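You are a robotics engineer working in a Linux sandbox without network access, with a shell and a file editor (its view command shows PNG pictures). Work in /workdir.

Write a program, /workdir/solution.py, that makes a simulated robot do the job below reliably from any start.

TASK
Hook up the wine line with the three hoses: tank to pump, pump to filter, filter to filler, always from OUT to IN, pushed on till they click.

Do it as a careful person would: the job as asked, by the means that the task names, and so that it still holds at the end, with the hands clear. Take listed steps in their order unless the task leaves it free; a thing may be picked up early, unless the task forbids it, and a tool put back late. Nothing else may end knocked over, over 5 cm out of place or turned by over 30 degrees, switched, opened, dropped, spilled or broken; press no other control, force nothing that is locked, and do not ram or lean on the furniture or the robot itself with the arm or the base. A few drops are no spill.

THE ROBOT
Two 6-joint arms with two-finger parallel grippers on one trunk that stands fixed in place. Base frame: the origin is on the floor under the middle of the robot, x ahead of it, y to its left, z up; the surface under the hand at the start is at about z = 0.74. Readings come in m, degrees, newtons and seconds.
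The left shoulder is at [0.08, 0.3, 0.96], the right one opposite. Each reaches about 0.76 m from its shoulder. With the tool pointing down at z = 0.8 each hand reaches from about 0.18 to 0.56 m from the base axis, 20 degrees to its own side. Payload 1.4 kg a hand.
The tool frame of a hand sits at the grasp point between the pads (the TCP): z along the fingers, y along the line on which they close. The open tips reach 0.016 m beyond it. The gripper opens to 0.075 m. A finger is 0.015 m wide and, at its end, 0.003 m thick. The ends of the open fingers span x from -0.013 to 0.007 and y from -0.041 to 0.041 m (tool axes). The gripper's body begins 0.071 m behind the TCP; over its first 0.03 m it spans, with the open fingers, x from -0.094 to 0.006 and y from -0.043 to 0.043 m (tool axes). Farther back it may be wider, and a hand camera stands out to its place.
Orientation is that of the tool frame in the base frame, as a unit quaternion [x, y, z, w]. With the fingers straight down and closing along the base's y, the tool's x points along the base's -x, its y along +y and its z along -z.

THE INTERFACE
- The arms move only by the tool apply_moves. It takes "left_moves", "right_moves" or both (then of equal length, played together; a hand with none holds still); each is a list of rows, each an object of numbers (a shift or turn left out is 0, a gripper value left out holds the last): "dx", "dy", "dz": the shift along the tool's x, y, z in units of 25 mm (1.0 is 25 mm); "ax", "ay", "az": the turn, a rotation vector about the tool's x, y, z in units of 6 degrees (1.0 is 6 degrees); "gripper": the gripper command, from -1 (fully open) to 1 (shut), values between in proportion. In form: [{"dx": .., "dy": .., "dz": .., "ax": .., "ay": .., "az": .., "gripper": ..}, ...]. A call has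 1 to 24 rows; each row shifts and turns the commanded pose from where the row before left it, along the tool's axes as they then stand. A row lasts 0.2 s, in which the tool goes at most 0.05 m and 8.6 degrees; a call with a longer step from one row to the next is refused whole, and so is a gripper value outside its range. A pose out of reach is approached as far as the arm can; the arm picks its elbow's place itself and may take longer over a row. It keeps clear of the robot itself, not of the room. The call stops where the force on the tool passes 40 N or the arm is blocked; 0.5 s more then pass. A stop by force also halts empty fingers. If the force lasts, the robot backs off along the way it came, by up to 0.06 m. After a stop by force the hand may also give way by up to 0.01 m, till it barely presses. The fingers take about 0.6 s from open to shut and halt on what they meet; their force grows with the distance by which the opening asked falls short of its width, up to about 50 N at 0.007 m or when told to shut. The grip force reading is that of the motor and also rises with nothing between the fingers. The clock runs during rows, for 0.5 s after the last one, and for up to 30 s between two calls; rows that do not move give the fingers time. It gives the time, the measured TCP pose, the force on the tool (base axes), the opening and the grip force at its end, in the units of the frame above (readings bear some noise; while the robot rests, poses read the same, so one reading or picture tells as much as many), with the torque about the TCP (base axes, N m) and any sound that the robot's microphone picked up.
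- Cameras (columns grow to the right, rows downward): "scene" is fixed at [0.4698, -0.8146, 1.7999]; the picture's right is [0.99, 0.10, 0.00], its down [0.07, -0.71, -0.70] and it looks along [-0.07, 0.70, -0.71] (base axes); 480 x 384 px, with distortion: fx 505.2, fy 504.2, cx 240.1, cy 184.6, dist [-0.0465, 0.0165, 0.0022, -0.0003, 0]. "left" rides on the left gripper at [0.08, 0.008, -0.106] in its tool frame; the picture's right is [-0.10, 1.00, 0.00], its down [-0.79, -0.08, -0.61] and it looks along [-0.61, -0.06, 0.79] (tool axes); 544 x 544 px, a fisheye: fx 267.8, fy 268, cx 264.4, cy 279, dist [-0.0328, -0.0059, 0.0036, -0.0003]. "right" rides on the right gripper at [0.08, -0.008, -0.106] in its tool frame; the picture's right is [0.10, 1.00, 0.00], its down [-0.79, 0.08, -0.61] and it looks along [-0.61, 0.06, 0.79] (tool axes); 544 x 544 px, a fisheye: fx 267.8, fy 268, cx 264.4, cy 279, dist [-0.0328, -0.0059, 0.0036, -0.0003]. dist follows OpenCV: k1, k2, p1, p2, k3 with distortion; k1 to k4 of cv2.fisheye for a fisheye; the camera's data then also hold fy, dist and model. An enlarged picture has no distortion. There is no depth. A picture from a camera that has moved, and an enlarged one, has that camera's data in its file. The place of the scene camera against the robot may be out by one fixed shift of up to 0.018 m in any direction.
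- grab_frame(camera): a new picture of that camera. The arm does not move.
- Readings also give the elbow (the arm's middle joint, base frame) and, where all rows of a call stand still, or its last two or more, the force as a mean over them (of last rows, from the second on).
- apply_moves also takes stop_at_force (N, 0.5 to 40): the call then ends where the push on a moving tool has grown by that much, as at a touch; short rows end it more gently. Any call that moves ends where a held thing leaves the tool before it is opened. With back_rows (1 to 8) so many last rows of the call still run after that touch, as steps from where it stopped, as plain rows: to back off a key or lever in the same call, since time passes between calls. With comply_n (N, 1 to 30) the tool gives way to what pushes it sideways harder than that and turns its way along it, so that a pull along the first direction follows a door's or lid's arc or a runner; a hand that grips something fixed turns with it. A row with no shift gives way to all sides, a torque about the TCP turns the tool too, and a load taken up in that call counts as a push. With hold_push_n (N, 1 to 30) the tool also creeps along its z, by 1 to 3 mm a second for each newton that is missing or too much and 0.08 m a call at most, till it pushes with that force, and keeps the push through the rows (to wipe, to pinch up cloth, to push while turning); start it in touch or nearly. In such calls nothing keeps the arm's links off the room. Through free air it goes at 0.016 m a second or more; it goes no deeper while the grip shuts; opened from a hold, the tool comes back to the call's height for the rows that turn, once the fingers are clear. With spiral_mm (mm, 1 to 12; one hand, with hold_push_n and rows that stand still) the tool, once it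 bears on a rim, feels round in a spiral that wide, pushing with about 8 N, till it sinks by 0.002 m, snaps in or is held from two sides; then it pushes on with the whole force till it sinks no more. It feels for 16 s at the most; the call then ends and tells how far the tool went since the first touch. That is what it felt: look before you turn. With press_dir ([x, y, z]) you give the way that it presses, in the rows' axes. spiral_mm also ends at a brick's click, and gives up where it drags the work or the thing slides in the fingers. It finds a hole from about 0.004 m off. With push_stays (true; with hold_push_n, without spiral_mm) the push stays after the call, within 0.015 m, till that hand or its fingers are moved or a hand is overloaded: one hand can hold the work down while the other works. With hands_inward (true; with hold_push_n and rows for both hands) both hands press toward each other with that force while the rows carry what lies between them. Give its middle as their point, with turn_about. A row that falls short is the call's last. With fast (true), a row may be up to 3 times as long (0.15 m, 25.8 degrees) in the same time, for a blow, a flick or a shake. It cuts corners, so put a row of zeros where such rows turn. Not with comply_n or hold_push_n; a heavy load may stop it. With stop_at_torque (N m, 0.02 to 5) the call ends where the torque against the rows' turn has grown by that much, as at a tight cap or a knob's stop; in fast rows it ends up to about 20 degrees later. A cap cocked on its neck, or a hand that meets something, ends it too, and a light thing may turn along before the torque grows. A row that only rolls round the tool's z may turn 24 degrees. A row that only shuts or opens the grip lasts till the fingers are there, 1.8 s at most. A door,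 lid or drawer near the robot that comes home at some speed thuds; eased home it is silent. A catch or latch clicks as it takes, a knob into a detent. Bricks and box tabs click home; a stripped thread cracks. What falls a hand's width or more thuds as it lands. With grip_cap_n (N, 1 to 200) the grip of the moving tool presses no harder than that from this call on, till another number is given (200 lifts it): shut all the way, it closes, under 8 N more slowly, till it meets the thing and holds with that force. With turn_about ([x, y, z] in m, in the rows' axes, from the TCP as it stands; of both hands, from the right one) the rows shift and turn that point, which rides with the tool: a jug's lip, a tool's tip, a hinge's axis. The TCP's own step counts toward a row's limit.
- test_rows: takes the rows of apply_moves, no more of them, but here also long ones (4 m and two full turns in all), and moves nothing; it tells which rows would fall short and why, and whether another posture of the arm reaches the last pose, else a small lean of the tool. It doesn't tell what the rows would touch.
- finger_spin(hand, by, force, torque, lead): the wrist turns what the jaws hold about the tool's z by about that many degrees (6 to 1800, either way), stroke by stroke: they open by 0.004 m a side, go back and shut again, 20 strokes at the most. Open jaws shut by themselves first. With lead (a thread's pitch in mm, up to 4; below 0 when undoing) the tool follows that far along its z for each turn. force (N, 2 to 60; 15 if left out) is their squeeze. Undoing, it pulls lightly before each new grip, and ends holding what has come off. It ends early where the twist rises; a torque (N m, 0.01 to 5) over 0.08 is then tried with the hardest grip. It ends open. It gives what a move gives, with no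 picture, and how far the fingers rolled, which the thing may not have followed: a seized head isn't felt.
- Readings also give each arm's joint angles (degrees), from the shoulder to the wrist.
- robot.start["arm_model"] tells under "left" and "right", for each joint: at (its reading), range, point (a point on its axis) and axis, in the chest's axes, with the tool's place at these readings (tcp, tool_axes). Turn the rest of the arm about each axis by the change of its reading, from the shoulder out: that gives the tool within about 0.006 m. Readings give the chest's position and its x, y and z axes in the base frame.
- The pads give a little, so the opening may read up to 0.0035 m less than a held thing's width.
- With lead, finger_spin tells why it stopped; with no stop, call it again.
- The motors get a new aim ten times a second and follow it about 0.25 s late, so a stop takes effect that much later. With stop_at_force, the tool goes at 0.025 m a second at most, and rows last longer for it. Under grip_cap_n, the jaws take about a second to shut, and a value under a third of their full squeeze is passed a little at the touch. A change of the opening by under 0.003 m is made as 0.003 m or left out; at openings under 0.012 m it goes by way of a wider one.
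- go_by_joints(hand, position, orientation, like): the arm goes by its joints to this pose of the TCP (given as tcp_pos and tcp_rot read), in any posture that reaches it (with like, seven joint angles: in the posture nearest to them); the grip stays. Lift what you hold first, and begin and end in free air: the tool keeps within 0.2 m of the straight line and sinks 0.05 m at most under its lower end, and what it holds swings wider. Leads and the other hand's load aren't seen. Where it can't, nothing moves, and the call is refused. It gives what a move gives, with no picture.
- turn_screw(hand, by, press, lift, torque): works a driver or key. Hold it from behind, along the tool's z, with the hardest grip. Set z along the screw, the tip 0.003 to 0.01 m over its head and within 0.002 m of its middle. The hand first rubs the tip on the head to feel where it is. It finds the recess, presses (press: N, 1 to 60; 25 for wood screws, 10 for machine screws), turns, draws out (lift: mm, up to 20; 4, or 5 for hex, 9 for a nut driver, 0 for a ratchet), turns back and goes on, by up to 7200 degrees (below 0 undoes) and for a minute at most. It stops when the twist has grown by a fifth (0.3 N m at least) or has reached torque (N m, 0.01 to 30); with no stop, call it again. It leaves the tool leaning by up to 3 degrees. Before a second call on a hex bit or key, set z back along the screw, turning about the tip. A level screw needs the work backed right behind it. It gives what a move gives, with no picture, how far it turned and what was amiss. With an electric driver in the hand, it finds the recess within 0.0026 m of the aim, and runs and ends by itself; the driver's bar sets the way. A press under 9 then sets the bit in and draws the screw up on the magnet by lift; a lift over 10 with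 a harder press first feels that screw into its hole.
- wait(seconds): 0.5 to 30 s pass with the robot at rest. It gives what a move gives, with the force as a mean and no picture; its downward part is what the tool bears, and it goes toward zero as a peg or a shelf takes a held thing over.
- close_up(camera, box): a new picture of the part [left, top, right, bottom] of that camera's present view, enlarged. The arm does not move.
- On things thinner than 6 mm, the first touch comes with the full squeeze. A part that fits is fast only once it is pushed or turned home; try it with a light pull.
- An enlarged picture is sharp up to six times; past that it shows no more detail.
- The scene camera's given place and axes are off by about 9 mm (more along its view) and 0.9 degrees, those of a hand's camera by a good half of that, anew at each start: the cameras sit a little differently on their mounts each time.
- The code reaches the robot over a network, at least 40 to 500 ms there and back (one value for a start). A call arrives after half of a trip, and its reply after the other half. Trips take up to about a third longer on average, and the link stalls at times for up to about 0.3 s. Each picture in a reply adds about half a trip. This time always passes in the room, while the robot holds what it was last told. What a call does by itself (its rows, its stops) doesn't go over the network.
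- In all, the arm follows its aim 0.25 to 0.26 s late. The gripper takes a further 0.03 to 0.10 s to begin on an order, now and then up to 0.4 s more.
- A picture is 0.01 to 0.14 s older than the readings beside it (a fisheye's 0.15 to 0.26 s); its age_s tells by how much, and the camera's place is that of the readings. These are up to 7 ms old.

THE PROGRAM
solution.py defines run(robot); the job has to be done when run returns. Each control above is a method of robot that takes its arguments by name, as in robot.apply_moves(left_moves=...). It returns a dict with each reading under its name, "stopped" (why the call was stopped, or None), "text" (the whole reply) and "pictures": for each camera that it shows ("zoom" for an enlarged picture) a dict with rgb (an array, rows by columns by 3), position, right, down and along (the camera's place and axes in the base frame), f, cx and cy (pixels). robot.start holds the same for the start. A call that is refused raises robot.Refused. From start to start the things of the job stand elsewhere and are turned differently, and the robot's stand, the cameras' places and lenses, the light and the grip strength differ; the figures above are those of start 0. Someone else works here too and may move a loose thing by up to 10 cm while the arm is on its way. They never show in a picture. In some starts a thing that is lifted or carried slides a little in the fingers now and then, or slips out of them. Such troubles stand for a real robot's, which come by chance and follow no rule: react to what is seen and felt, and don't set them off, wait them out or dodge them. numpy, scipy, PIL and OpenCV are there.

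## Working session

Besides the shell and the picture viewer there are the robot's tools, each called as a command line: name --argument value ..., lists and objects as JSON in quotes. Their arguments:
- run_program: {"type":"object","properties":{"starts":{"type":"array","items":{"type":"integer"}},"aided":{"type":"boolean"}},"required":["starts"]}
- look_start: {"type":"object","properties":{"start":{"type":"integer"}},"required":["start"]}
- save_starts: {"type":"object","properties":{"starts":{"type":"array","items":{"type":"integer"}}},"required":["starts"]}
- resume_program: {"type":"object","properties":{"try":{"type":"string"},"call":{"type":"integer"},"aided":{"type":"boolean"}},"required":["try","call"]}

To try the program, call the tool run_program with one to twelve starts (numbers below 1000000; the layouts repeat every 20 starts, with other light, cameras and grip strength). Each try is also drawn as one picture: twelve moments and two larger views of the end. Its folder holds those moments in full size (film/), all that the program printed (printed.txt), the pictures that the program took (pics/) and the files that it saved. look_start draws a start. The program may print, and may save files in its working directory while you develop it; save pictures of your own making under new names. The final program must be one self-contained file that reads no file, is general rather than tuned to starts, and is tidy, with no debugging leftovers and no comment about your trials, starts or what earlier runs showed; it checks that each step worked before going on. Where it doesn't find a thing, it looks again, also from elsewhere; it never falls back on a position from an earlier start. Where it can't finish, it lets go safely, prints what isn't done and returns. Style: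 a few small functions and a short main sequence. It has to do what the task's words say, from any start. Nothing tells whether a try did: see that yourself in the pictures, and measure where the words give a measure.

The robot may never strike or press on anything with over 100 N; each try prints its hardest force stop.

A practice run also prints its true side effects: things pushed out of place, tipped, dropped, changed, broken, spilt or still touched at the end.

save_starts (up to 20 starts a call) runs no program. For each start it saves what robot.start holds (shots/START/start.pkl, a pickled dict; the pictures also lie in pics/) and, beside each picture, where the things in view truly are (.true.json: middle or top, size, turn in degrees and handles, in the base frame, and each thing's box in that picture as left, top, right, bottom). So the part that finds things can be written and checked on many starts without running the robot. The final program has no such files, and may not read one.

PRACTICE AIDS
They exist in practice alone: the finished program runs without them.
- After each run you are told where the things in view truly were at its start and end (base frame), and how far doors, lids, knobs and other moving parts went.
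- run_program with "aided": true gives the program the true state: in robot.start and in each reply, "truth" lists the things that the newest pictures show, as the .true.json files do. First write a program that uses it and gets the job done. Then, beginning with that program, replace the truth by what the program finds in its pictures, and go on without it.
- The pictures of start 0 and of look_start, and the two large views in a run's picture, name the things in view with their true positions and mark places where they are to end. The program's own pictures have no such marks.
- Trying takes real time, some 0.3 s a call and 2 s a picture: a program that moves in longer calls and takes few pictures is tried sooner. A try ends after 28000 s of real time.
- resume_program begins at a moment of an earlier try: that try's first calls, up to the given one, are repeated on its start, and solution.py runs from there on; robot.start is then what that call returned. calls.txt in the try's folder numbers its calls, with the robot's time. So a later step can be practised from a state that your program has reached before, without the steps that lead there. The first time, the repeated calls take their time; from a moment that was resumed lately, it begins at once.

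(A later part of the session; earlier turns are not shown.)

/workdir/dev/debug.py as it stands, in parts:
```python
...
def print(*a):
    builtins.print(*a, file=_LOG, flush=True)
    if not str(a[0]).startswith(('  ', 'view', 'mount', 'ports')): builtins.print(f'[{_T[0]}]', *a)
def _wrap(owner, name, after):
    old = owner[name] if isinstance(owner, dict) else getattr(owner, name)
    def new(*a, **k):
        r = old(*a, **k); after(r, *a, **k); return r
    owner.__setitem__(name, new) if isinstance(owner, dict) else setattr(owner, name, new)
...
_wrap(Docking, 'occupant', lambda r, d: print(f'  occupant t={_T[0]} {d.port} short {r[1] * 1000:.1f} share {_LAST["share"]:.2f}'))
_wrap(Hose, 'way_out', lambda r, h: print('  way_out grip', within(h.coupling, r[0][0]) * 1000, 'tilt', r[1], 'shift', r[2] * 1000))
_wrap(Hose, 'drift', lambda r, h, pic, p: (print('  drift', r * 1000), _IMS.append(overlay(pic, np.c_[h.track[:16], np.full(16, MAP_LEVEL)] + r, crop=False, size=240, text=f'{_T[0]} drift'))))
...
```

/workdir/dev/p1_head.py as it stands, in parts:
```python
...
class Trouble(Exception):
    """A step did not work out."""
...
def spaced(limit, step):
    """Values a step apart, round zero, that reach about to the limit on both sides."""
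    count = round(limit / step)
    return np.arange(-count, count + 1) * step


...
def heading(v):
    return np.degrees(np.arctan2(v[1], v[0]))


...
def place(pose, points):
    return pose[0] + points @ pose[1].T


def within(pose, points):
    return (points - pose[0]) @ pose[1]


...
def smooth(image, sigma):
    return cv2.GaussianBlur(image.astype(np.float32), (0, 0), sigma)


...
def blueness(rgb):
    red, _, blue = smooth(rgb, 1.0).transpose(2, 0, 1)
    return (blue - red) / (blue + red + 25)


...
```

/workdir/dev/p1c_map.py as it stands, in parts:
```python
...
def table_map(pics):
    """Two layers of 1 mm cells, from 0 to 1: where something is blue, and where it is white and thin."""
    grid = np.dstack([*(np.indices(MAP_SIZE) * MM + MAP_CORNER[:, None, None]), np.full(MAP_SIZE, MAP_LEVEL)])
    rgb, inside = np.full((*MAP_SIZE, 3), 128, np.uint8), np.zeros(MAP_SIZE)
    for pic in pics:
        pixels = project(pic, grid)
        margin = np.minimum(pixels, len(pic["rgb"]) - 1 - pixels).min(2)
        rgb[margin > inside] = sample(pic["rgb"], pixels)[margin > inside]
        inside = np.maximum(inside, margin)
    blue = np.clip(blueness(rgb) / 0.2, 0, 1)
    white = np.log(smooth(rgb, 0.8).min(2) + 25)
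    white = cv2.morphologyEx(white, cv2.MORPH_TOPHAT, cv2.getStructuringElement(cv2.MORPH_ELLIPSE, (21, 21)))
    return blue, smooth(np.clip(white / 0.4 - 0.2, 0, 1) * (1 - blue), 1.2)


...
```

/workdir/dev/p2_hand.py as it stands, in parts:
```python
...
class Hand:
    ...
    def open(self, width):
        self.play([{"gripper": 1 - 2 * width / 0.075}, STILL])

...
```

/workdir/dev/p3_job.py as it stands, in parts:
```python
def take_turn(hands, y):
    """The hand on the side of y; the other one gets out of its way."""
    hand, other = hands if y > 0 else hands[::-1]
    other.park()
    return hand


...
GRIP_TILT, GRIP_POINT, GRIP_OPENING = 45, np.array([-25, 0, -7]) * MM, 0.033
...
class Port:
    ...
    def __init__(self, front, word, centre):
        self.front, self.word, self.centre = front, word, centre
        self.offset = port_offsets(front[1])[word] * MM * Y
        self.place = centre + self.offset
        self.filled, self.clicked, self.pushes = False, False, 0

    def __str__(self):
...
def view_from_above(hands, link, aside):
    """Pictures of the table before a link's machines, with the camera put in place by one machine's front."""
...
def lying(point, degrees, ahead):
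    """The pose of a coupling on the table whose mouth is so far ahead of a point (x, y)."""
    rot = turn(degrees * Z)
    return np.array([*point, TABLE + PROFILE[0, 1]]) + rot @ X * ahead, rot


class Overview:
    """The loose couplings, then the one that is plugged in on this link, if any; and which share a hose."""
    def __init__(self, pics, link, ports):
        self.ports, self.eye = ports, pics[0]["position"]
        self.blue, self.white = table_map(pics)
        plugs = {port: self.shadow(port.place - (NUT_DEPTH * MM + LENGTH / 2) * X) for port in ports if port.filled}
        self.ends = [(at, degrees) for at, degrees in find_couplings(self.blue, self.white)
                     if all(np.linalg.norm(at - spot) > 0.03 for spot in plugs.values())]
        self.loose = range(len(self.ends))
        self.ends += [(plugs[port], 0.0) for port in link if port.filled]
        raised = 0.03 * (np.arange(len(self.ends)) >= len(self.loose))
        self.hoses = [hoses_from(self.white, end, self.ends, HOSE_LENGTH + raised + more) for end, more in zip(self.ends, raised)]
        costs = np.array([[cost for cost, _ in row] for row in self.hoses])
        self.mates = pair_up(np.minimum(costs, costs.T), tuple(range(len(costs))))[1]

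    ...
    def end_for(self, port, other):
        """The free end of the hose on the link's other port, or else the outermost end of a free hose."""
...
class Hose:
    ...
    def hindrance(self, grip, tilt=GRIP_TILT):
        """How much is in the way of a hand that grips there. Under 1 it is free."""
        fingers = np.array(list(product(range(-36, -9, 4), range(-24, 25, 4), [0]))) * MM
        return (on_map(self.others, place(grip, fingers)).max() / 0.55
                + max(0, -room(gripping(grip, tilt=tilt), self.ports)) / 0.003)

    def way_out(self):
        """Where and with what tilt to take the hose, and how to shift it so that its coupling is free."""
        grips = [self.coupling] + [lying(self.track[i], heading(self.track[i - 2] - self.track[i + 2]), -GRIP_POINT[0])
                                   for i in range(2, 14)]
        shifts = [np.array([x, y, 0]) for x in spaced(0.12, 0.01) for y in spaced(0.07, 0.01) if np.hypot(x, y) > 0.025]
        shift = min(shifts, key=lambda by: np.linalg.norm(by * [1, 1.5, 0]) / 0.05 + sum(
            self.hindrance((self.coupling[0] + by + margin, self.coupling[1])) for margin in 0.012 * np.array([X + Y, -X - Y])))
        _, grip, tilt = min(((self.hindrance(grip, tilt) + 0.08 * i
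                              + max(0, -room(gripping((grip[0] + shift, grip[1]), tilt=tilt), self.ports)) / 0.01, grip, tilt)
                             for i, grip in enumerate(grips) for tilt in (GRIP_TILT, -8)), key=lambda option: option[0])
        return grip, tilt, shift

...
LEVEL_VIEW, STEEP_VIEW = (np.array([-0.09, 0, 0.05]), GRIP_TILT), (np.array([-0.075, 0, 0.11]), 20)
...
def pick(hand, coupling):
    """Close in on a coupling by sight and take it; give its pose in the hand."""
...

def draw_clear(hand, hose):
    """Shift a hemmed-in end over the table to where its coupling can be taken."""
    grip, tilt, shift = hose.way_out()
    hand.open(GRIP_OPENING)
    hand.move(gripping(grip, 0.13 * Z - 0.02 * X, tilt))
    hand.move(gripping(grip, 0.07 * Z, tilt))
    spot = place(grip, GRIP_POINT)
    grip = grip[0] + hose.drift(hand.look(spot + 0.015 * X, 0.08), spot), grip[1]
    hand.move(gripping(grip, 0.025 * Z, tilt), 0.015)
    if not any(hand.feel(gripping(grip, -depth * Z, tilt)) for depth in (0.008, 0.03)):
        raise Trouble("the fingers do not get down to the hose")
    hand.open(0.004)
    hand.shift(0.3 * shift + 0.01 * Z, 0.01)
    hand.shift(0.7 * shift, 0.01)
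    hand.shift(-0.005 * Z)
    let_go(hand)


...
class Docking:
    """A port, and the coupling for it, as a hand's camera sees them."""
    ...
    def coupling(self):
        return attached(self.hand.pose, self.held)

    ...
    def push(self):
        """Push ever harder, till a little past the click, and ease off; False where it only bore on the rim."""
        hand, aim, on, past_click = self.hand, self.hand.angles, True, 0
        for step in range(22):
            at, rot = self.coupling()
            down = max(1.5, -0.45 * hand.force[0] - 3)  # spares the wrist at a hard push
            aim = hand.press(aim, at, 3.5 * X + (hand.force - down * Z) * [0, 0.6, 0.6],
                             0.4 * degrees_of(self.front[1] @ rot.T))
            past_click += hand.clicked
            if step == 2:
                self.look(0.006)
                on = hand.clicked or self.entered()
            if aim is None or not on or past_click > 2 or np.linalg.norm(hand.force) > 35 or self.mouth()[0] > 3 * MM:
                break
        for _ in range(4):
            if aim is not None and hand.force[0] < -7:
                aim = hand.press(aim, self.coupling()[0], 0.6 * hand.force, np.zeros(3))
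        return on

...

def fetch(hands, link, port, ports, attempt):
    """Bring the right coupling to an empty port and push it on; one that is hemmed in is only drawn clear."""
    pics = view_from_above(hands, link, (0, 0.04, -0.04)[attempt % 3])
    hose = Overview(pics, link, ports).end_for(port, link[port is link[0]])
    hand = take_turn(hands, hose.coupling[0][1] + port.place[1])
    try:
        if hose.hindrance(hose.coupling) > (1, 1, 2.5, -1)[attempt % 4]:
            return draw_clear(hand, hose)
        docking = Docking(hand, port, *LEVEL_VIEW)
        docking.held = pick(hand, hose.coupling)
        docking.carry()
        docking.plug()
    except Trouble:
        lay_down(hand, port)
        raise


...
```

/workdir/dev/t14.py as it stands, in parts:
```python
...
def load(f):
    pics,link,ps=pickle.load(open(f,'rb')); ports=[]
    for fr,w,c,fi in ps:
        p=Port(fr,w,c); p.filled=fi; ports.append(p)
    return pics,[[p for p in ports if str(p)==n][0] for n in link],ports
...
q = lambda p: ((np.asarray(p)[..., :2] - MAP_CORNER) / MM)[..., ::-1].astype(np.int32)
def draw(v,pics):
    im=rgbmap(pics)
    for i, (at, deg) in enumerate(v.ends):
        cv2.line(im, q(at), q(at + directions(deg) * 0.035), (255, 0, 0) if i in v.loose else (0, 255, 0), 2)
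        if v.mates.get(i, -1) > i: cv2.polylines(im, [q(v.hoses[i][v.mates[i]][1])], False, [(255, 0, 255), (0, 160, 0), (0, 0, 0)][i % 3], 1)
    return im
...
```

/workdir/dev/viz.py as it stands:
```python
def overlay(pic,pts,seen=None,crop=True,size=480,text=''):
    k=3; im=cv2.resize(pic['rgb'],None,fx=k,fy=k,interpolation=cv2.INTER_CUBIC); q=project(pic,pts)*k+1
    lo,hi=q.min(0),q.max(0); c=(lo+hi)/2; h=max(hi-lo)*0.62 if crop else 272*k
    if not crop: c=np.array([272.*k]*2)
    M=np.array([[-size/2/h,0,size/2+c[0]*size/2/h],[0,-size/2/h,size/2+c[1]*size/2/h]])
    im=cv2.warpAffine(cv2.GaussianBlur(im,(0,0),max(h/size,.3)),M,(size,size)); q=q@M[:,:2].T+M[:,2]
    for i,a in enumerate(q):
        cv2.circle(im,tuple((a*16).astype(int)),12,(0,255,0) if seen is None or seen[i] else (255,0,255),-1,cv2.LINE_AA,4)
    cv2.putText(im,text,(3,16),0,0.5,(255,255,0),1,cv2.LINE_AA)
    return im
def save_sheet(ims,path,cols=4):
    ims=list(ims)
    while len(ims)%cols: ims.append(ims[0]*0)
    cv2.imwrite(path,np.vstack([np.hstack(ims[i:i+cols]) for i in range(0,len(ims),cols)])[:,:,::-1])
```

```bash
cd /workdir; python3 - <<'EOF'
p='/workdir/dev/p1c_map.py'; s=open(p).read()
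s=s.replace('''    blue = np.clip(blueness(rgb) / 0.2, 0, 1)
''','''    lit = smooth(rgb[..., 2], 1.5) > 0.7 * np.median(rgb[inside > 0, 2])
    blue = np.clip(blueness(rgb) / 0.2, 0, 1) * lit
''')
open(p,'w').write(s)

p='/workdir/dev/p3_job.py'; s=open(p).read()
s=s.replace('''        self.filled, self.clicked, self.pushes = False, False, 0
''','''        self.filled, self.clicked = False, False
        self.pushes, self.draws, self.misses = 0, 0, 0
''')
s=s.replace('''if all(np.linalg.norm(at - spot) > 0.03 for spot in plugs.values())]''','''if all(np.linalg.norm((at - spot) / [0.045, 0.028]) > 1 for spot in plugs.values())]''')
a=s.index('    def way_out(self):'); b=s.index('        _, grip, tilt = min(')
s=s[:a]+'''    def way_out(self, least):
        """Where and with what tilt to take the hose, and how to shift it, by at least so far, to free its coupling.

        Shifts along the hose are preferred: across it, it springs back.
        """
        at, rot = self.coupling
        grips = [self.coupling] + [lying(self.track[i], heading(self.track[i - 2] - self.track[i + 2]), -GRIP_POINT[0])
                                   for i in range(2, 14)]
        shifts = [np.array([x, y, 0]) for x in spaced(0.13, 0.01) for y in spaced(0.08, 0.01) if np.hypot(x, y) > least]
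        margins = 0.4 * least * np.array([X + Y, X - Y, -X + Y, -X - Y])
        shift = min(shifts, key=lambda by: np.linalg.norm(by @ rot * [1, 2, 0]) / 0.06
                    + sum(self.hindrance((at + by + margin, rot)) for margin in margins) / 2)
'''+s[b:]
s=s.replace('''def draw_clear(hand, hose):''','''def draw_clear(hand, hose, least):''').replace("hose.way_out()","hose.way_out(least)")
a=s.index('def fetch('); b=s.index('        docking = Docking(hand, port, *LEVEL_VIEW)\n        docking.held = pick(hand, hose.coupling)')
s=s[:a]+'''def find_hose(hands, link, port, ports):
    """The hose end for a port; one hose may hide another, so the view moves aside if need be."""
    for aside in (0, 0.1, -0.1, 0.17, -0.17):
        with suppress(Trouble):
            pics = view_from_above(hands, link, aside + 0.03 * np.sin(2 * (port.draws + port.misses)))
            return Overview(pics, link, ports).end_for(port, link[port is link[0]])
    raise Trouble("no coupling for it in sight")


def fetch(hands, link, port, ports):
    """Bring the right coupling to an empty port and push it on; one that is hemmed in is only drawn clear."""
    hose = find_hose(hands, link, port, ports)
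    hand = take_turn(hands, hose.coupling[0][1] + port.place[1])
    try:
        if port.misses > 2 or hose.hindrance(hose.coupling) > min(1 + port.draws / 2, 2.5):
            port.draws, port.misses = port.draws + 1, 0
            return draw_clear(hand, hose, 0.012 + 0.018 * min(port.draws, 4))
        port.misses += 1
'''+s[b:]
s=s.replace("fetch(hands, link, port, ports, attempt)","fetch(hands, link, port, ports)")
s=s.replace("for step in range(22):","for step in range(30):")
open(p,'w').write(s)
p='/workdir/dev/debug.py'; s=open(p).read()
s=s.replace("_wrap(Hose, 'way_out', lambda r, h:","_wrap(Hose, 'way_out', lambda r, h, least:")
open(p,'w').write(s)
EOF
cat > dev/t16.py <<'EOF'
exec(open('/workdir/dev/t14.py').read().split("if __name__")[0]); import time
np.set_printoptions(suppress=True,precision=0)
ims=[]
for f in '026_start14/view3 026_start14/view4 026_start12/view3 026_start12/view4 026_start10/view3 026_start10/view4 026_start6/view2 026_start6/view7 026_start2/view1 021_start0/view5 021_start5/view3 021_start13/view10'.split():
    pics,link,ports=load('/workdir/runs/'+f+'.pkl'); v=Overview(pics,link,ports); i=int(link[0].filled); h=v.end_for(link[i],link[1-i]); im=draw(v,pics); out=[]
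    for least,c in ((0.03,(255,255,0)),(0.048,(0,255,255)),(0.084,(255,255,255))):
        t=time.time(); g,tilt,sh=h.way_out(least); out.append((round(within(h.coupling,g[0])[0]*1000),tilt,(sh[:2]*1000).round().tolist()))
        m=place(h.coupling,-0.019*X); cv2.arrowedLine(im,q(m),q(m+sh),c,2); cv2.circle(im,q(place(g,GRIP_POINT)),5,c,2)
    print(f,len(v.ends),round(h.hindrance(h.coupling),1),out,round(time.time()-t,1))
    c=q(h.coupling[0])[0]; c=np.clip(c,220,1020); ims.append(im[150:600,c-220:c+220][::-1,::-1,::-1])
cv2.imwrite('/workdir/view/m.png',cv2.resize(np.vstack([np.hstack(ims[i:i+4]) for i in (0,4,8)]),None,fx=.75,fy=.75,interpolation=cv2.INTER_AREA))
EOF
python3 dev/t16.py
```

```text
026_start14/view3 4 20.8 [(-76, 45, [-70.0, 30.0]), (-76, 45, [-80.0, 20.0]), (-76, 45, [-100.0, 20.0])] 0.2
026_start14/view4 4 17.4 [(-61, 45, [-20.0, -30.0]), (-61, 45, [-30.0, -40.0]), (-61, 45, [-100.0, -10.0])] 0.1
026_start12/view3 4 15.9 [(-109, 45, [-60.0, 0.0]), (-109, 45, [-70.0, -10.0]), (-101, 45, [-80.0, -30.0])] 0.1
026_start12/view4 4 10.5 [(-37, 45, [0.0, -40.0]), (-37, 45, [-50.0, 0.0]), (-37, 45, [-80.0, -30.0])] 0.1
026_start10/view3 4 1.8 [(-45, -8, [50.0, 30.0]), (-61, -8, [70.0, 30.0]), (-61, -8, [70.0, 50.0])] 0.1
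026_start10/view4 4 0.1 [(0, 45, [30.0, 10.0]), (0, 45, [50.0, 20.0]), (0, 45, [-30.0, -80.0])] 0.1
026_start6/view2 4 1.7 [(-29, 45, [-10.0, 30.0]), (-29, 45, [-20.0, 50.0]), (-29, 45, [-30.0, 80.0])] 0.1
026_start6/view7 2 10.9 [(-45, 45, [-50.0, -30.0]), (-45, 45, [-50.0, -40.0]), (-45, 45, [-80.0, -50.0])] 0.2
026_start2/view1 6 1.6 [(-29, 45, [40.0, 20.0]), (-29, 45, [40.0, 30.0]), (-29, 45, [30.0, 80.0])] 0.1
021_start0/view5 4 1.7 [(-77, -8, [-10.0, -30.0]), (-77, -8, [-50.0, -10.0]), (-77, -8, [-40.0, -80.0])] 0.1
021_start5/view3 4 1.7 [(-77, -8, [20.0, 30.0]), (-77, -8, [40.0, 30.0]), (-77, -8, [30.0, 80.0])] 0.2
021_start13/view10 4 0.0 [(0, 45, [-30.0, 10.0]), (0, 45, [-40.0, 30.0]), (0, 45, [-80.0, 30.0])] 0.1
```

View /workdir/view/m.png

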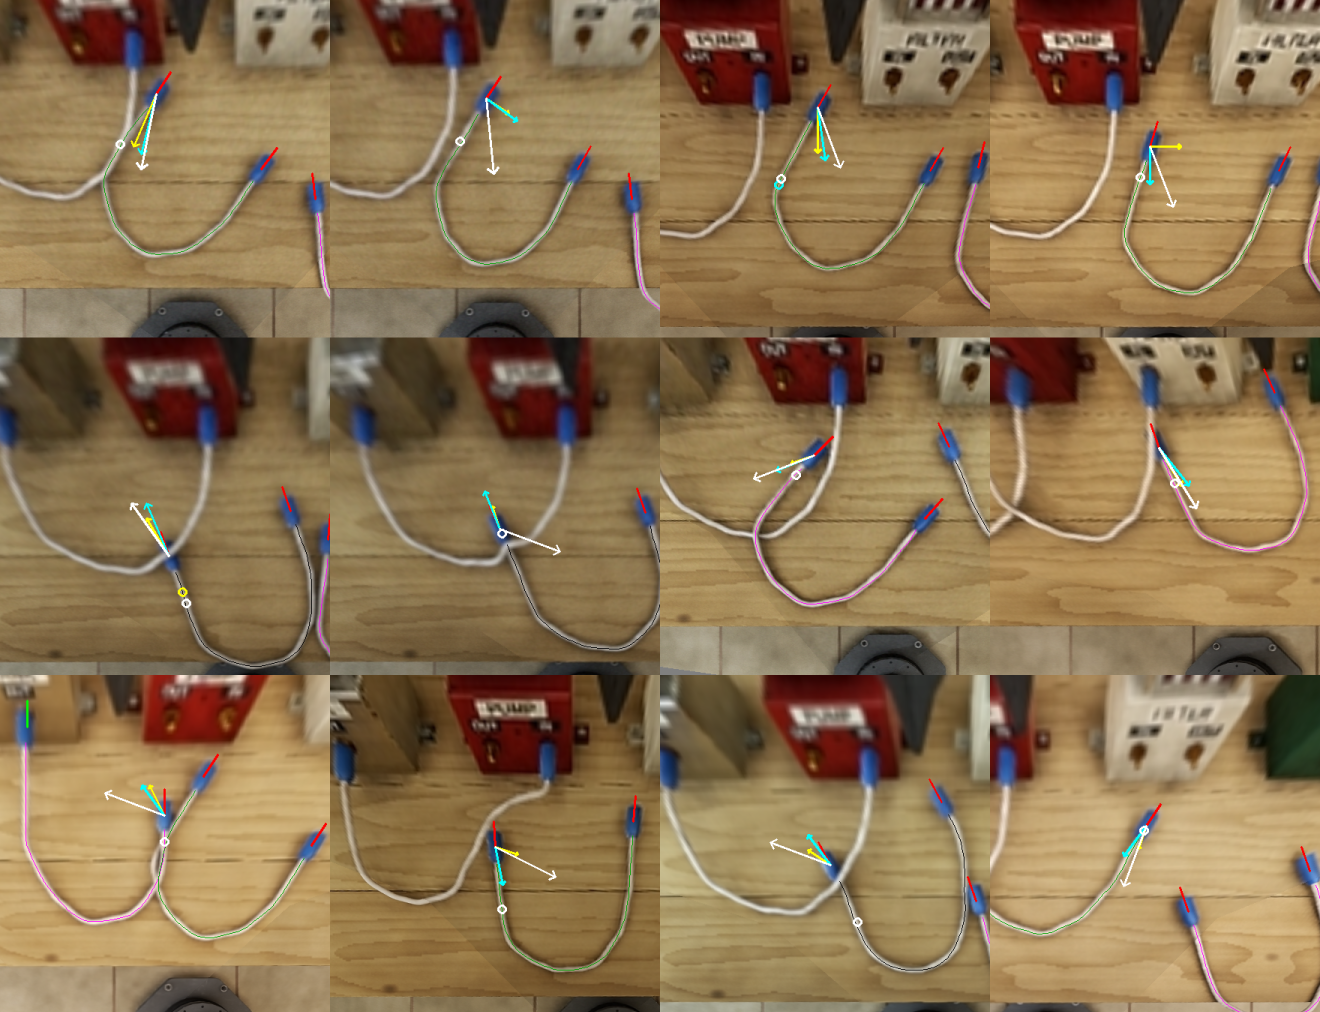

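```bash
cd /workdir; ls; ls dev; cat dev/mk.sh; wc -l dev/p*.py
```

```text
dev
pics
runs
shots
solution.py
start0
view
ba.pkl
ba.py
ba2.pkl
ba2.py
base.py
cfit.py
data.py
debug.py
exp1.py
exp10.py
exp11.py
exp12.py
exp2.py
exp3.py
exp4.py
exp5.py
exp6.py
exp7.py
exp8.py
exp9.py
faces.npy
faces.pkl
font.py
geo.py
kin.py
lg.sh
mk.sh
mkexp.py
old_p2_v3.py
old_p3_v1.py
old_p3_v2.py
old_p3_v3.py
p1_head.py
p1b_tips.py
p1c_map.py
p2_hand.py
p3_job.py
rect.py
resume_head.py
sheet.py
t1.py
t10.py
t11.py
t12.py
t13.py
t14.py
t15.py
t16.py
t2.py
t3.py
t4.py
t5.py
t6.py
t7.py
t8.py
t9.py
viz.py
#!/bin/bash
cd /workdir/dev
if [ "$1" = final ]; then cat p1_head.py p1b_tips.py p1c_map.py p2_hand.py p3_job.py > ../solution.py
else cat p1_head.py p1b_tips.py p1c_map.py p2_hand.py p3_job.py viz.py debug.py > ../solution.py; fi
python3 -c "exec(open('/workdir/solution.py').read())"
  354 dev/p1_head.py
   30 dev/p1b_tips.py
  106 dev/p1c_map.py
  112 dev/p2_hand.py
  436 dev/p3_job.py
 1038 total
```

```bash
cd /workdir; cat dev/p3_job.py
```

```text
def take_turn(hands, y):
    """The hand on the side of y; the other one gets out of its way."""
    hand, other = hands if y > 0 else hands[::-1]
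    other.park()
    return hand


# ---------------------------------------------------------------- the grip

GRIP_TILT, GRIP_POINT, GRIP_OPENING = 45, np.array([-25, 0, -7]) * MM, 0.033
HAND_OUTLINE = np.array([(x, side * y, z) for x, y, z in ((-94, 43, -71), (-13, 22, 16), (85, 15, -106))
                         for side in (-1, 1)]) * MM
STAND_FRONT, STAND_TOP = 0.195, 0.866  # the robot's own stand, as it bounds that outline


def gripping(coupling, offset=0.0, tilt=GRIP_TILT):
    """The pose of the tool that holds a coupling, or stands off from it by an offset in the coupling's axes."""
    rot = coupling[1] @ tool_rot(tilt)
    return place(coupling, GRIP_POINT + offset) - rot @ FINGERTIP, rot


def room(tool, ports):
    """The room to spare for a hand at this pose: to the machines, what is plugged on them, and the robot's stand."""
    x, _, z = place(tool, HAND_OUTLINE).T
    faces = [port.place[0] - 0.028 - 0.045 * (port.filled and abs(port.place[1] - tool[0][1]) < 0.045) for port in ports]
    return min(min(faces) - x.max(), x[z < STAND_TOP].min() - STAND_FRONT)


# ---------------------------------------------------------------- finding the machines and the hoses

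class Port:
    """front: the machine's name and its ports from left to right. centre: the origin of that front."""

    def __init__(self, front, word, centre):
        self.front, self.word, self.centre = front, word, centre
        self.offset = port_offsets(front[1])[word] * MM * Y
        self.place = centre + self.offset
        self.filled, self.clicked = False, False
        self.pushes, self.draws, self.misses = 0, 0, 0

    def __str__(self):
        return f"{self.front[0]} {self.word}"

    def check(self, short):
        """Whether the port is done, given how far short of home a coupling is seen on it."""
        if short > 0.02:
            self.clicked, self.pushes = False, 0
        self.filled = self.clicked + (self.pushes > 1) > max(0, short / MM - 0.5)
        return self.filled


def search_fronts(pic, fronts, near, half_width, half_depth):
    """For each machine that shows near a point: the share of its edges that fit, its front and its pose."""
    matches = match_fronts(pic, fronts, (near, np.eye(3)), spaced(half_depth, 0.012), spaced(6, 3), half_width, 0.06, MM)
    found = {}
    for front, (score, pose) in sorted(matches.items(), key=lambda match: -match[1][0]):
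        if score > 0.5 and front[0] not in found and all(np.linalg.norm(pose[0] - f[2][0]) > 0.08 for f in found.values()):
            pose, count = fit_front(pic, front, pose, 0.012, 3)
            pose, count = fit_front(pic, front, pose, 0.004, 3)
            found[front[0]] = count / len(front_edges(*front)[0]), front, pose
    return found


def find_ports(hands):
    """Read the machines' labels, from more than one place if need be."""
    fronts = [(name, words) for name in PORT_WORDS for words in permutations(PORT_WORDS[name])]
    known = {}
    for views, y in enumerate((0.2, -0.2, 0.35, -0.35, 0.05, -0.05)):
        hand = take_turn(hands, y)
        hand.open(0.075)
        hand.move((np.array([0.34, y, TABLE + 0.21]), tool_rot(GRIP_TILT)))
        for aside in (0.13, -0.13):
            near = np.array([0.55, y + aside, TABLE + PORT_HEIGHT * MM])
            for name, (share, front, pose) in search_fronts(hand.look(near + 0.03 * Z, 0.17), fronts, near, 0.16, 0.12).items():
                if share > known.get(name, (0.9,))[0]:
                    upright = hand.pose[0] + within(pose, pose[0] - hand.pose[0] + pose[0])
                    known[name] = share, front, np.array([*upright[:2], near[2]])
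        if len(known) == len(PORT_WORDS):
            return {(name, word): Port(front, word, centre) for name, (_, front, centre) in known.items() for word in front[1]}
    raise Trouble("cannot find " + ", ".join(set(PORT_WORDS) - set(known)))


def view_from_above(hands, link, aside):
    """Pictures of the table before a link's machines, with the camera put in place by one machine's front."""
    middle = (link[0].centre + link[1].centre) / 2 + aside * Y
    hand = take_turn(hands, middle[1])
    hand.move((np.array([0.32 + (middle[0] - 0.5) / 2, middle[1], TABLE + 0.29]), tool_rot(10)))
    hand.open(0)
    fits = [(*fit, port) for port in link
            for fit in search_fronts(hand.look(port.centre + 0.02 * Z, 0.12), [port.front], port.centre, 0.06, 0.04).values()]
    if not fits or max(fit[0] for fit in fits) < 0.6:
        raise Trouble("no machine shows from above")
    _, _, seen, port = max(fits, key=lambda fit: fit[0])
    pics = [hand.look(np.array([0.33, middle[1] + y, TABLE]), 0.24) for y in (0.27, 0, -0.27)]
    return [dict(pic, position=port.centre + within(seen, pic["position"]),
                 **{axis: pic[axis] @ seen[1] for axis in ("right", "down", "along")}) for pic in pics]


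def lying(point, degrees, ahead):
    """The pose of a coupling on the table whose mouth is so far ahead of a point (x, y)."""
    rot = turn(degrees * Z)
    return np.array([*point, TABLE + PROFILE[0, 1]]) + rot @ X * ahead, rot


class Overview:
    """The loose couplings, then the one that is plugged in on this link, if any; and which share a hose."""

    def __init__(self, pics, link, ports):
        self.ports, self.eye = ports, pics[0]["position"]
        self.blue, self.white = table_map(pics)
        plugs = {port: self.shadow(port.place - (NUT_DEPTH * MM + LENGTH / 2) * X) for port in ports if port.filled}
        self.ends = [(at, degrees) for at, degrees in find_couplings(self.blue, self.white)
                     if all(np.linalg.norm((at - spot) / [0.045, 0.028]) > 1 for spot in plugs.values())]
        self.loose = range(len(self.ends))
        self.ends += [(plugs[port], 0.0) for port in link if port.filled]
        raised = 0.03 * (np.arange(len(self.ends)) >= len(self.loose))
        self.hoses = [hoses_from(self.white, end, self.ends, HOSE_LENGTH + raised + more) for end, more in zip(self.ends, raised)]
        costs = np.array([[cost for cost, _ in row] for row in self.hoses])
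        self.mates = pair_up(np.minimum(costs, costs.T), tuple(range(len(costs))))[1]

    def shadow(self, point):
        """Where a point above the table shows on the map."""
        return (self.eye + (point - self.eye) * (MAP_LEVEL - self.eye[2]) / (point[2] - self.eye[2]))[:2]

    def end_for(self, port, other):
        """The free end of the hose on the link's other port, or else the outermost end of a free hose."""
        if other.filled:
            end = self.mates.get(len(self.loose))
        else:
            end = max(self.mates, key=lambda i: (port.place - other.place)[1] * self.ends[i][0][1], default=None)
        if end is None:
            raise Trouble("no coupling for it in sight")
        return Hose(self, end)


class Hose:
    """A loose end on the map: its coupling, the hose behind it, and what else lies about."""

    def __init__(self, view, end):
        self.ports, self.coupling = view.ports, lying(*view.ends[end], LENGTH / 2)
        self.track = view.hoses[end][view.mates[end]][1]
        own = np.zeros(MAP_SIZE, np.uint8)
        for points, width in ((self.track, 15), (place(self.coupling, np.outer([-8, -30], X * MM)), 32)):
            cv2.polylines(own, [((points[:, :2] - MAP_CORNER) / MM)[:, ::-1].round().astype(np.int32)], False, 1, width)
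        self.own = np.dstack([view.blue * own, view.white * own]).astype(np.float32)
        self.others = smooth(np.maximum(view.white, view.blue) * (1 - own), 2)

    def hindrance(self, grip, tilt=GRIP_TILT):
        """How much is in the way of a hand that grips there. Under 1 it is free."""
        fingers = np.array(list(product(range(-36, -9, 4), range(-24, 25, 4), [0]))) * MM
        return (on_map(self.others, place(grip, fingers)).max() / 0.55
                + max(0, -room(gripping(grip, tilt=tilt), self.ports)) / 0.003)

    def way_out(self, least):
        """Where and with what tilt to take the hose, and how to shift it, by at least so far, to free its coupling.

        Shifts along the hose are preferred: across it, it springs back.
        """
        at, rot = self.coupling
        grips = [self.coupling] + [lying(self.track[i], heading(self.track[i - 2] - self.track[i + 2]), -GRIP_POINT[0])
                                   for i in range(2, 14)]
        shifts = [np.array([x, y, 0]) for x in spaced(0.13, 0.01) for y in spaced(0.08, 0.01) if np.hypot(x, y) > least]
        margins = 0.4 * least * np.array([X + Y, X - Y, -X + Y, -X - Y])
        shift = min(shifts, key=lambda by: np.linalg.norm(by @ rot * [1, 2, 0]) / 0.06
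                    + sum(self.hindrance((at + by + margin, rot)) for margin in margins) / 2)
        _, grip, tilt = min(((self.hindrance(grip, tilt) + 0.08 * i
                              + max(0, -room(gripping((grip[0] + shift, grip[1]), tilt=tilt), self.ports)) / 0.01, grip, tilt)
                             for i, grip in enumerate(grips) for tilt in (GRIP_TILT, -8)), key=lambda option: option[0])
        return grip, tilt, shift

    def drift(self, pic, point):
        """How far from its place on the map a picture from close by shows the hose round a point."""
        near = np.pad(np.dstack(table_map([pic])).astype(np.float32), ((100, 100), (100, 100), (0, 0)))
        i, j = ((point[:2] - MAP_CORNER) / MM).astype(int) + 100
        stencil = np.pad(self.own, ((100, 100), (100, 100), (0, 0)))[i - 30:i + 61, j - 50:j + 51]
        scores = cv2.matchTemplate(near[i - 60:i + 91, j - 80:j + 81], stencil, cv2.TM_CCORR) / (stencil ** 2).sum()
        offsets = np.dstack(np.indices(scores.shape)) - 30
        best = np.unravel_index((scores - (offsets ** 2).sum(2) / 70 ** 2).argmax(), scores.shape)
        if scores[best] < 0.35:
            raise Trouble("the hose is not where it was")
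        return np.array([*offsets[best], 0]) * MM


# ---------------------------------------------------------------- handling a coupling

ENTERED, HOME = -17.5 * MM, -6 * MM  # where the mouth is, from the foot of the nipple
BORE, LEAD = 0.5 * MM * Z, 1.1 * MM * Z  # the nipple's axis on the front, and how high over it to come in
LEVEL_VIEW, STEEP_VIEW = (np.array([-0.09, 0, 0.05]), GRIP_TILT), (np.array([-0.075, 0, 0.11]), 20)


def see_coupling(pic, guess, offs, off_yaw, off_pitch):
    """The coupling nearest to a guess, looked for ever farther from it."""
    best = None, 0.5
    for off in offs:
        best = max(best, fit_coupling(pic, guess, off, off_yaw, off_pitch), key=lambda fit: fit[1])
        if best[1] > 0.75:
            break
    if best[0] is None:
        raise Trouble("the coupling is not where it was")
    return best[0]


def pick(hand, coupling):
    """Close in on a coupling by sight and take it; give its pose in the hand."""
    hand.open(GRIP_OPENING)
    for height, offs, off_yaw in ((0.075, (0.012, 0.024), 12), (0.04, (0.008,), 3), (0.023, (0.005,), 2)):
        hand.move(gripping(coupling, height * (Z - X / 4)), 0.03)
        coupling = see_coupling(hand.look(place(coupling, -0.02 * X), 0.025 + offs[-1]), coupling, offs, off_yaw, 4)
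    hand.feel(gripping(coupling))
    if (np.abs((hand.pose[0] - gripping(coupling)[0]) @ coupling[1]) > [0.005, 0.005, 0.0035]).any():
        raise Trouble("the fingers do not get round the coupling")
    hand.open(0)
    if abs(hand.width - 2 * PROFILE[0, 1]) > 2.5 * MM:
        raise Trouble("the fingers did not close on the coupling alone")
    return seen_from(hand.pose, coupling)


def draw_clear(hand, hose, least):
    """Shift a hemmed-in end over the table to where its coupling can be taken."""
    grip, tilt, shift = hose.way_out(least)
    hand.open(GRIP_OPENING)
    hand.move(gripping(grip, 0.13 * Z - 0.02 * X, tilt))
    hand.move(gripping(grip, 0.07 * Z, tilt))
    spot = place(grip, GRIP_POINT)
    grip = grip[0] + hose.drift(hand.look(spot + 0.015 * X, 0.08), spot), grip[1]
    hand.move(gripping(grip, 0.025 * Z, tilt), 0.015)
    if not any(hand.feel(gripping(grip, -depth * Z, tilt)) for depth in (0.008, 0.03)):
        raise Trouble("the fingers do not get down to the hose")
    hand.open(0.004)
    hand.shift(0.3 * shift + 0.01 * Z, 0.01)
    hand.shift(0.7 * shift, 0.01)
    hand.shift(-0.005 * Z)
    let_go(hand)


def let_go(hand):
    hand.open(GRIP_OPENING)
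    hand.nudge(hand.pose[1][:, 2] * [-0.05, -0.05, 0] + 0.06 * Z, 0.015)


class Docking:
    """A port, and the coupling for it, as a hand's camera sees them."""

    def __init__(self, hand, port, offset, tilt):
        self.hand, self.port, self.held = hand, port, None
        for aside in (0, 0.025, -0.025):
            hand.move(gripping((port.place, np.eye(3)), offset + aside * Y, tilt))
            hand.open(0.075)
            found = search_fronts(hand.look(port.centre + 0.02 * Z, 0.085), [port.front], port.centre, 0.04, 0.025)
            if found:
                self.front = found[port.front[0]][2]
                return
        raise Trouble(f"{port} does not show")

    def seat(self):
        """The pose of a coupling that is pushed home."""
        return place(self.front, self.port.offset + BORE + HOME * X), self.front[1]

    def occupant(self):
        """The pose of the coupling that is on the port, if any, and how far short of home it is."""
        pic = self.hand.look(place(self.seat(), -0.015 * X), 0.04)
        coupling, share = fit_coupling(pic, self.seat(), 0.0088, 1, 4)
        eye, mouth = (within(self.front, point) - self.port.offset - BORE for point in (pic["position"], coupling[0]))
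        if share < 0.6 or np.linalg.norm(mouth[1:]) > 5 * MM:
            return None, np.inf
        return coupling, HOME - (mouth + (mouth - eye) * mouth[2] / (eye[2] - mouth[2]))[0]

    def coupling(self):
        return attached(self.hand.pose, self.held)

    def mouth(self):
        """Where the held coupling's mouth is, from the foot of the nipple."""
        return within(self.front, self.coupling()[0]) - self.port.offset - BORE

    def look(self, off):
        hand = self.hand
        if hand.width < 0.014:
            raise Trouble("the coupling slipped out")
        pic = hand.look(place(self.front, self.port.offset + 0.012 * Z), 0.056)
        front, count = fit_front(pic, self.port.front, self.front, off, 1)
        if count < 80:
            raise Trouble(f"lost sight of {self.port}")
        self.front = place(front, self.port.offset) - self.front[1] @ self.port.offset, self.front[1]
        self.held = seen_from(hand.pose, see_coupling(pic, self.coupling(), (0.006, 0.012), 1, 8))

    def steer(self, mouth, step=0.015):
        """Bring the mouth to a place before the port, and the coupling in line with the nipple."""
        at, rot = self.coupling()
        spin = self.front[1] @ rot.T
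        self.hand.move((at + mouth - self.mouth() - spin @ (at - self.hand.pose[0]), spin @ self.hand.pose[1]), step)

    def check_grip(self):
        body, fingers = within(self.held, HAND_OUTLINE)[[0, 2], 0]
        if body > -6.5 * MM or fingers > -3 * MM:
            raise Trouble("the coupling has slid too far in the fingers")

    def carry(self):
        back = min(0, -0.075 - self.mouth()[0])
        self.hand.shift(np.array([back / 2, 0, 0.015]), 0.01)
        self.hand.shift(np.array([back / 2, 0, 0.05]))
        self.steer(np.array([-0.075, 0, 0.022]), 0.025)
        self.steer(np.array([-0.055, 0, 0]))
        self.look(0.012)

    def line_up(self):
        """Bring the mouth to the nipple's tip and onto it, from a little above: the soft arm sinks as it pushes."""
        for stand_off in (0.035, 0.027, 0.025, 0.024, 0.023):
            self.check_grip()
            self.steer(LEAD - stand_off * X)
            self.look(0.006)
            if stand_off < 0.03 and np.linalg.norm((self.mouth() - LEAD)[1:]) < 1 * MM:
                break
        self.hand.nudge(self.front[1] @ (LEAD - 0.017 * X - self.mouth()), 0.002)

    def entered(self):
        return self.mouth()[0] > ENTERED and np.linalg.norm(self.mouth()[1:]) < 2 * MM

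    def push(self):
        """Push ever harder, till a little past the click, and ease off; False where it only bore on the rim."""
        hand, aim, on, past_click = self.hand, self.hand.angles, True, 0
        for step in range(30):
            at, rot = self.coupling()
            down = max(1.5, -0.45 * hand.force[0] - 3)  # spares the wrist at a hard push
            aim = hand.press(aim, at, 3.5 * X + (hand.force - down * Z) * [0, 0.6, 0.6],
                             0.4 * degrees_of(self.front[1] @ rot.T))
            past_click += hand.clicked
            if step == 2:
                self.look(0.006)
                on = hand.clicked or self.entered()
            if aim is None or not on or past_click > 2 or np.linalg.norm(hand.force) > 35 or self.mouth()[0] > 3 * MM:
                break
        for _ in range(4):
            if aim is not None and hand.force[0] < -7:
                aim = hand.press(aim, self.coupling()[0], 0.6 * hand.force, np.zeros(3))
        return on

    def plug(self):
        """Push the held coupling home and let go."""
        self.hand.clicked = False
        for _ in range(4):
            if not self.entered():
                self.line_up()
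            self.check_grip()
            if self.push():
                self.port.clicked |= self.hand.clicked
                self.port.pushes += 1
                return let_go(self.hand)
            self.hand.nudge(self.front[1] @ X * (-0.036 - self.mouth()[0]), 0.003)
            self.look(0.008)
        raise Trouble("the coupling does not find the nipple")


def lay_down(hand, port):
    """Put a coupling that is still in the fingers back on the table, and clear the hand."""
    if 0.003 < hand.width < GRIP_OPENING - 0.005 and hand.pose[0][2] > TABLE + 0.035:
        hand.nudge(min(0, port.place[0] - 0.13 - hand.pose[0][0]) * X, 0.01)
        hand.nudge((TABLE + 0.032 - hand.pose[0][2]) * Z, 0.01)
    let_go(hand)


# ---------------------------------------------------------------- the job

ATTEMPTS = 14


def find_hose(hands, link, port, ports):
    """The hose end for a port; one hose may hide another, so the view moves aside if need be."""
    for aside in (0, 0.1, -0.1, 0.17, -0.17):
        with suppress(Trouble):
            pics = view_from_above(hands, link, aside + 0.03 * np.sin(2 * (port.draws + port.misses)))
            return Overview(pics, link, ports).end_for(port, link[port is link[0]])
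    raise Trouble("no coupling for it in sight")


def fetch(hands, link, port, ports):
    """Bring the right coupling to an empty port and push it on; one that is hemmed in is only drawn clear."""
    hose = find_hose(hands, link, port, ports)
    hand = take_turn(hands, hose.coupling[0][1] + port.place[1])
    try:
        if port.misses > 2 or hose.hindrance(hose.coupling) > min(1 + port.draws / 2, 2.5):
            port.draws, port.misses = port.draws + 1, 0
            return draw_clear(hand, hose, 0.012 + 0.018 * min(port.draws, 4))
        port.misses += 1
        docking = Docking(hand, port, *LEVEL_VIEW)
        docking.held = pick(hand, hose.coupling)
        docking.carry()
        docking.plug()
    except Trouble:
        lay_down(hand, port)
        raise


def push_home(hand, port):
    """Take hold again of a coupling that is only half on."""
    docking = Docking(hand, port, *LEVEL_VIEW)
    try:
        docking.held = pick(hand, docking.occupant()[0] or docking.seat())
        docking.look(0.012)
        docking.plug()
    except Trouble:
        lay_down(hand, port)
        raise


def hook_up(hands, link, port, ports):
    """Work at a port till its coupling has clicked and is seen to sit home; tell whether it did from the first."""
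    for attempt in range(ATTEMPTS + 1):
        try:
            hand = take_turn(hands, port.place[1])
            coupling, short = Docking(hand, port, *STEEP_VIEW).occupant()
            if port.check(short):
                return attempt == 0
            if attempt < ATTEMPTS:
                push_home(hand, port) if coupling else fetch(hands, link, port, ports)
        except Trouble as trouble:
            print(f"{port}: {trouble}")
    raise Trouble(f"{port} could not be hooked up")


def run(robot):
    hands, ports = (Hand(robot, "left"), Hand(robot, "right")), {}
    try:
        for hand in hands:
            hand.find_own_fingertips()
        ports = find_ports(hands)
        links = [(ports[source, "OUT"], ports[sink, "IN"]) for source, sink in LINE]
        if not any(all([hook_up(hands, link, port, ports.values()) for link in links for port in link]) for _ in range(4)):
            raise Trouble("couplings keep coming loose")
        print("The line is hooked up.")
    except Trouble as trouble:
        print(f"Not done: {trouble}. Open ports:", [str(port) for port in ports.values() if not port.filled] if ports else "all")
    for hand in hands:
        with suppress(Trouble):
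            hand.park()
```

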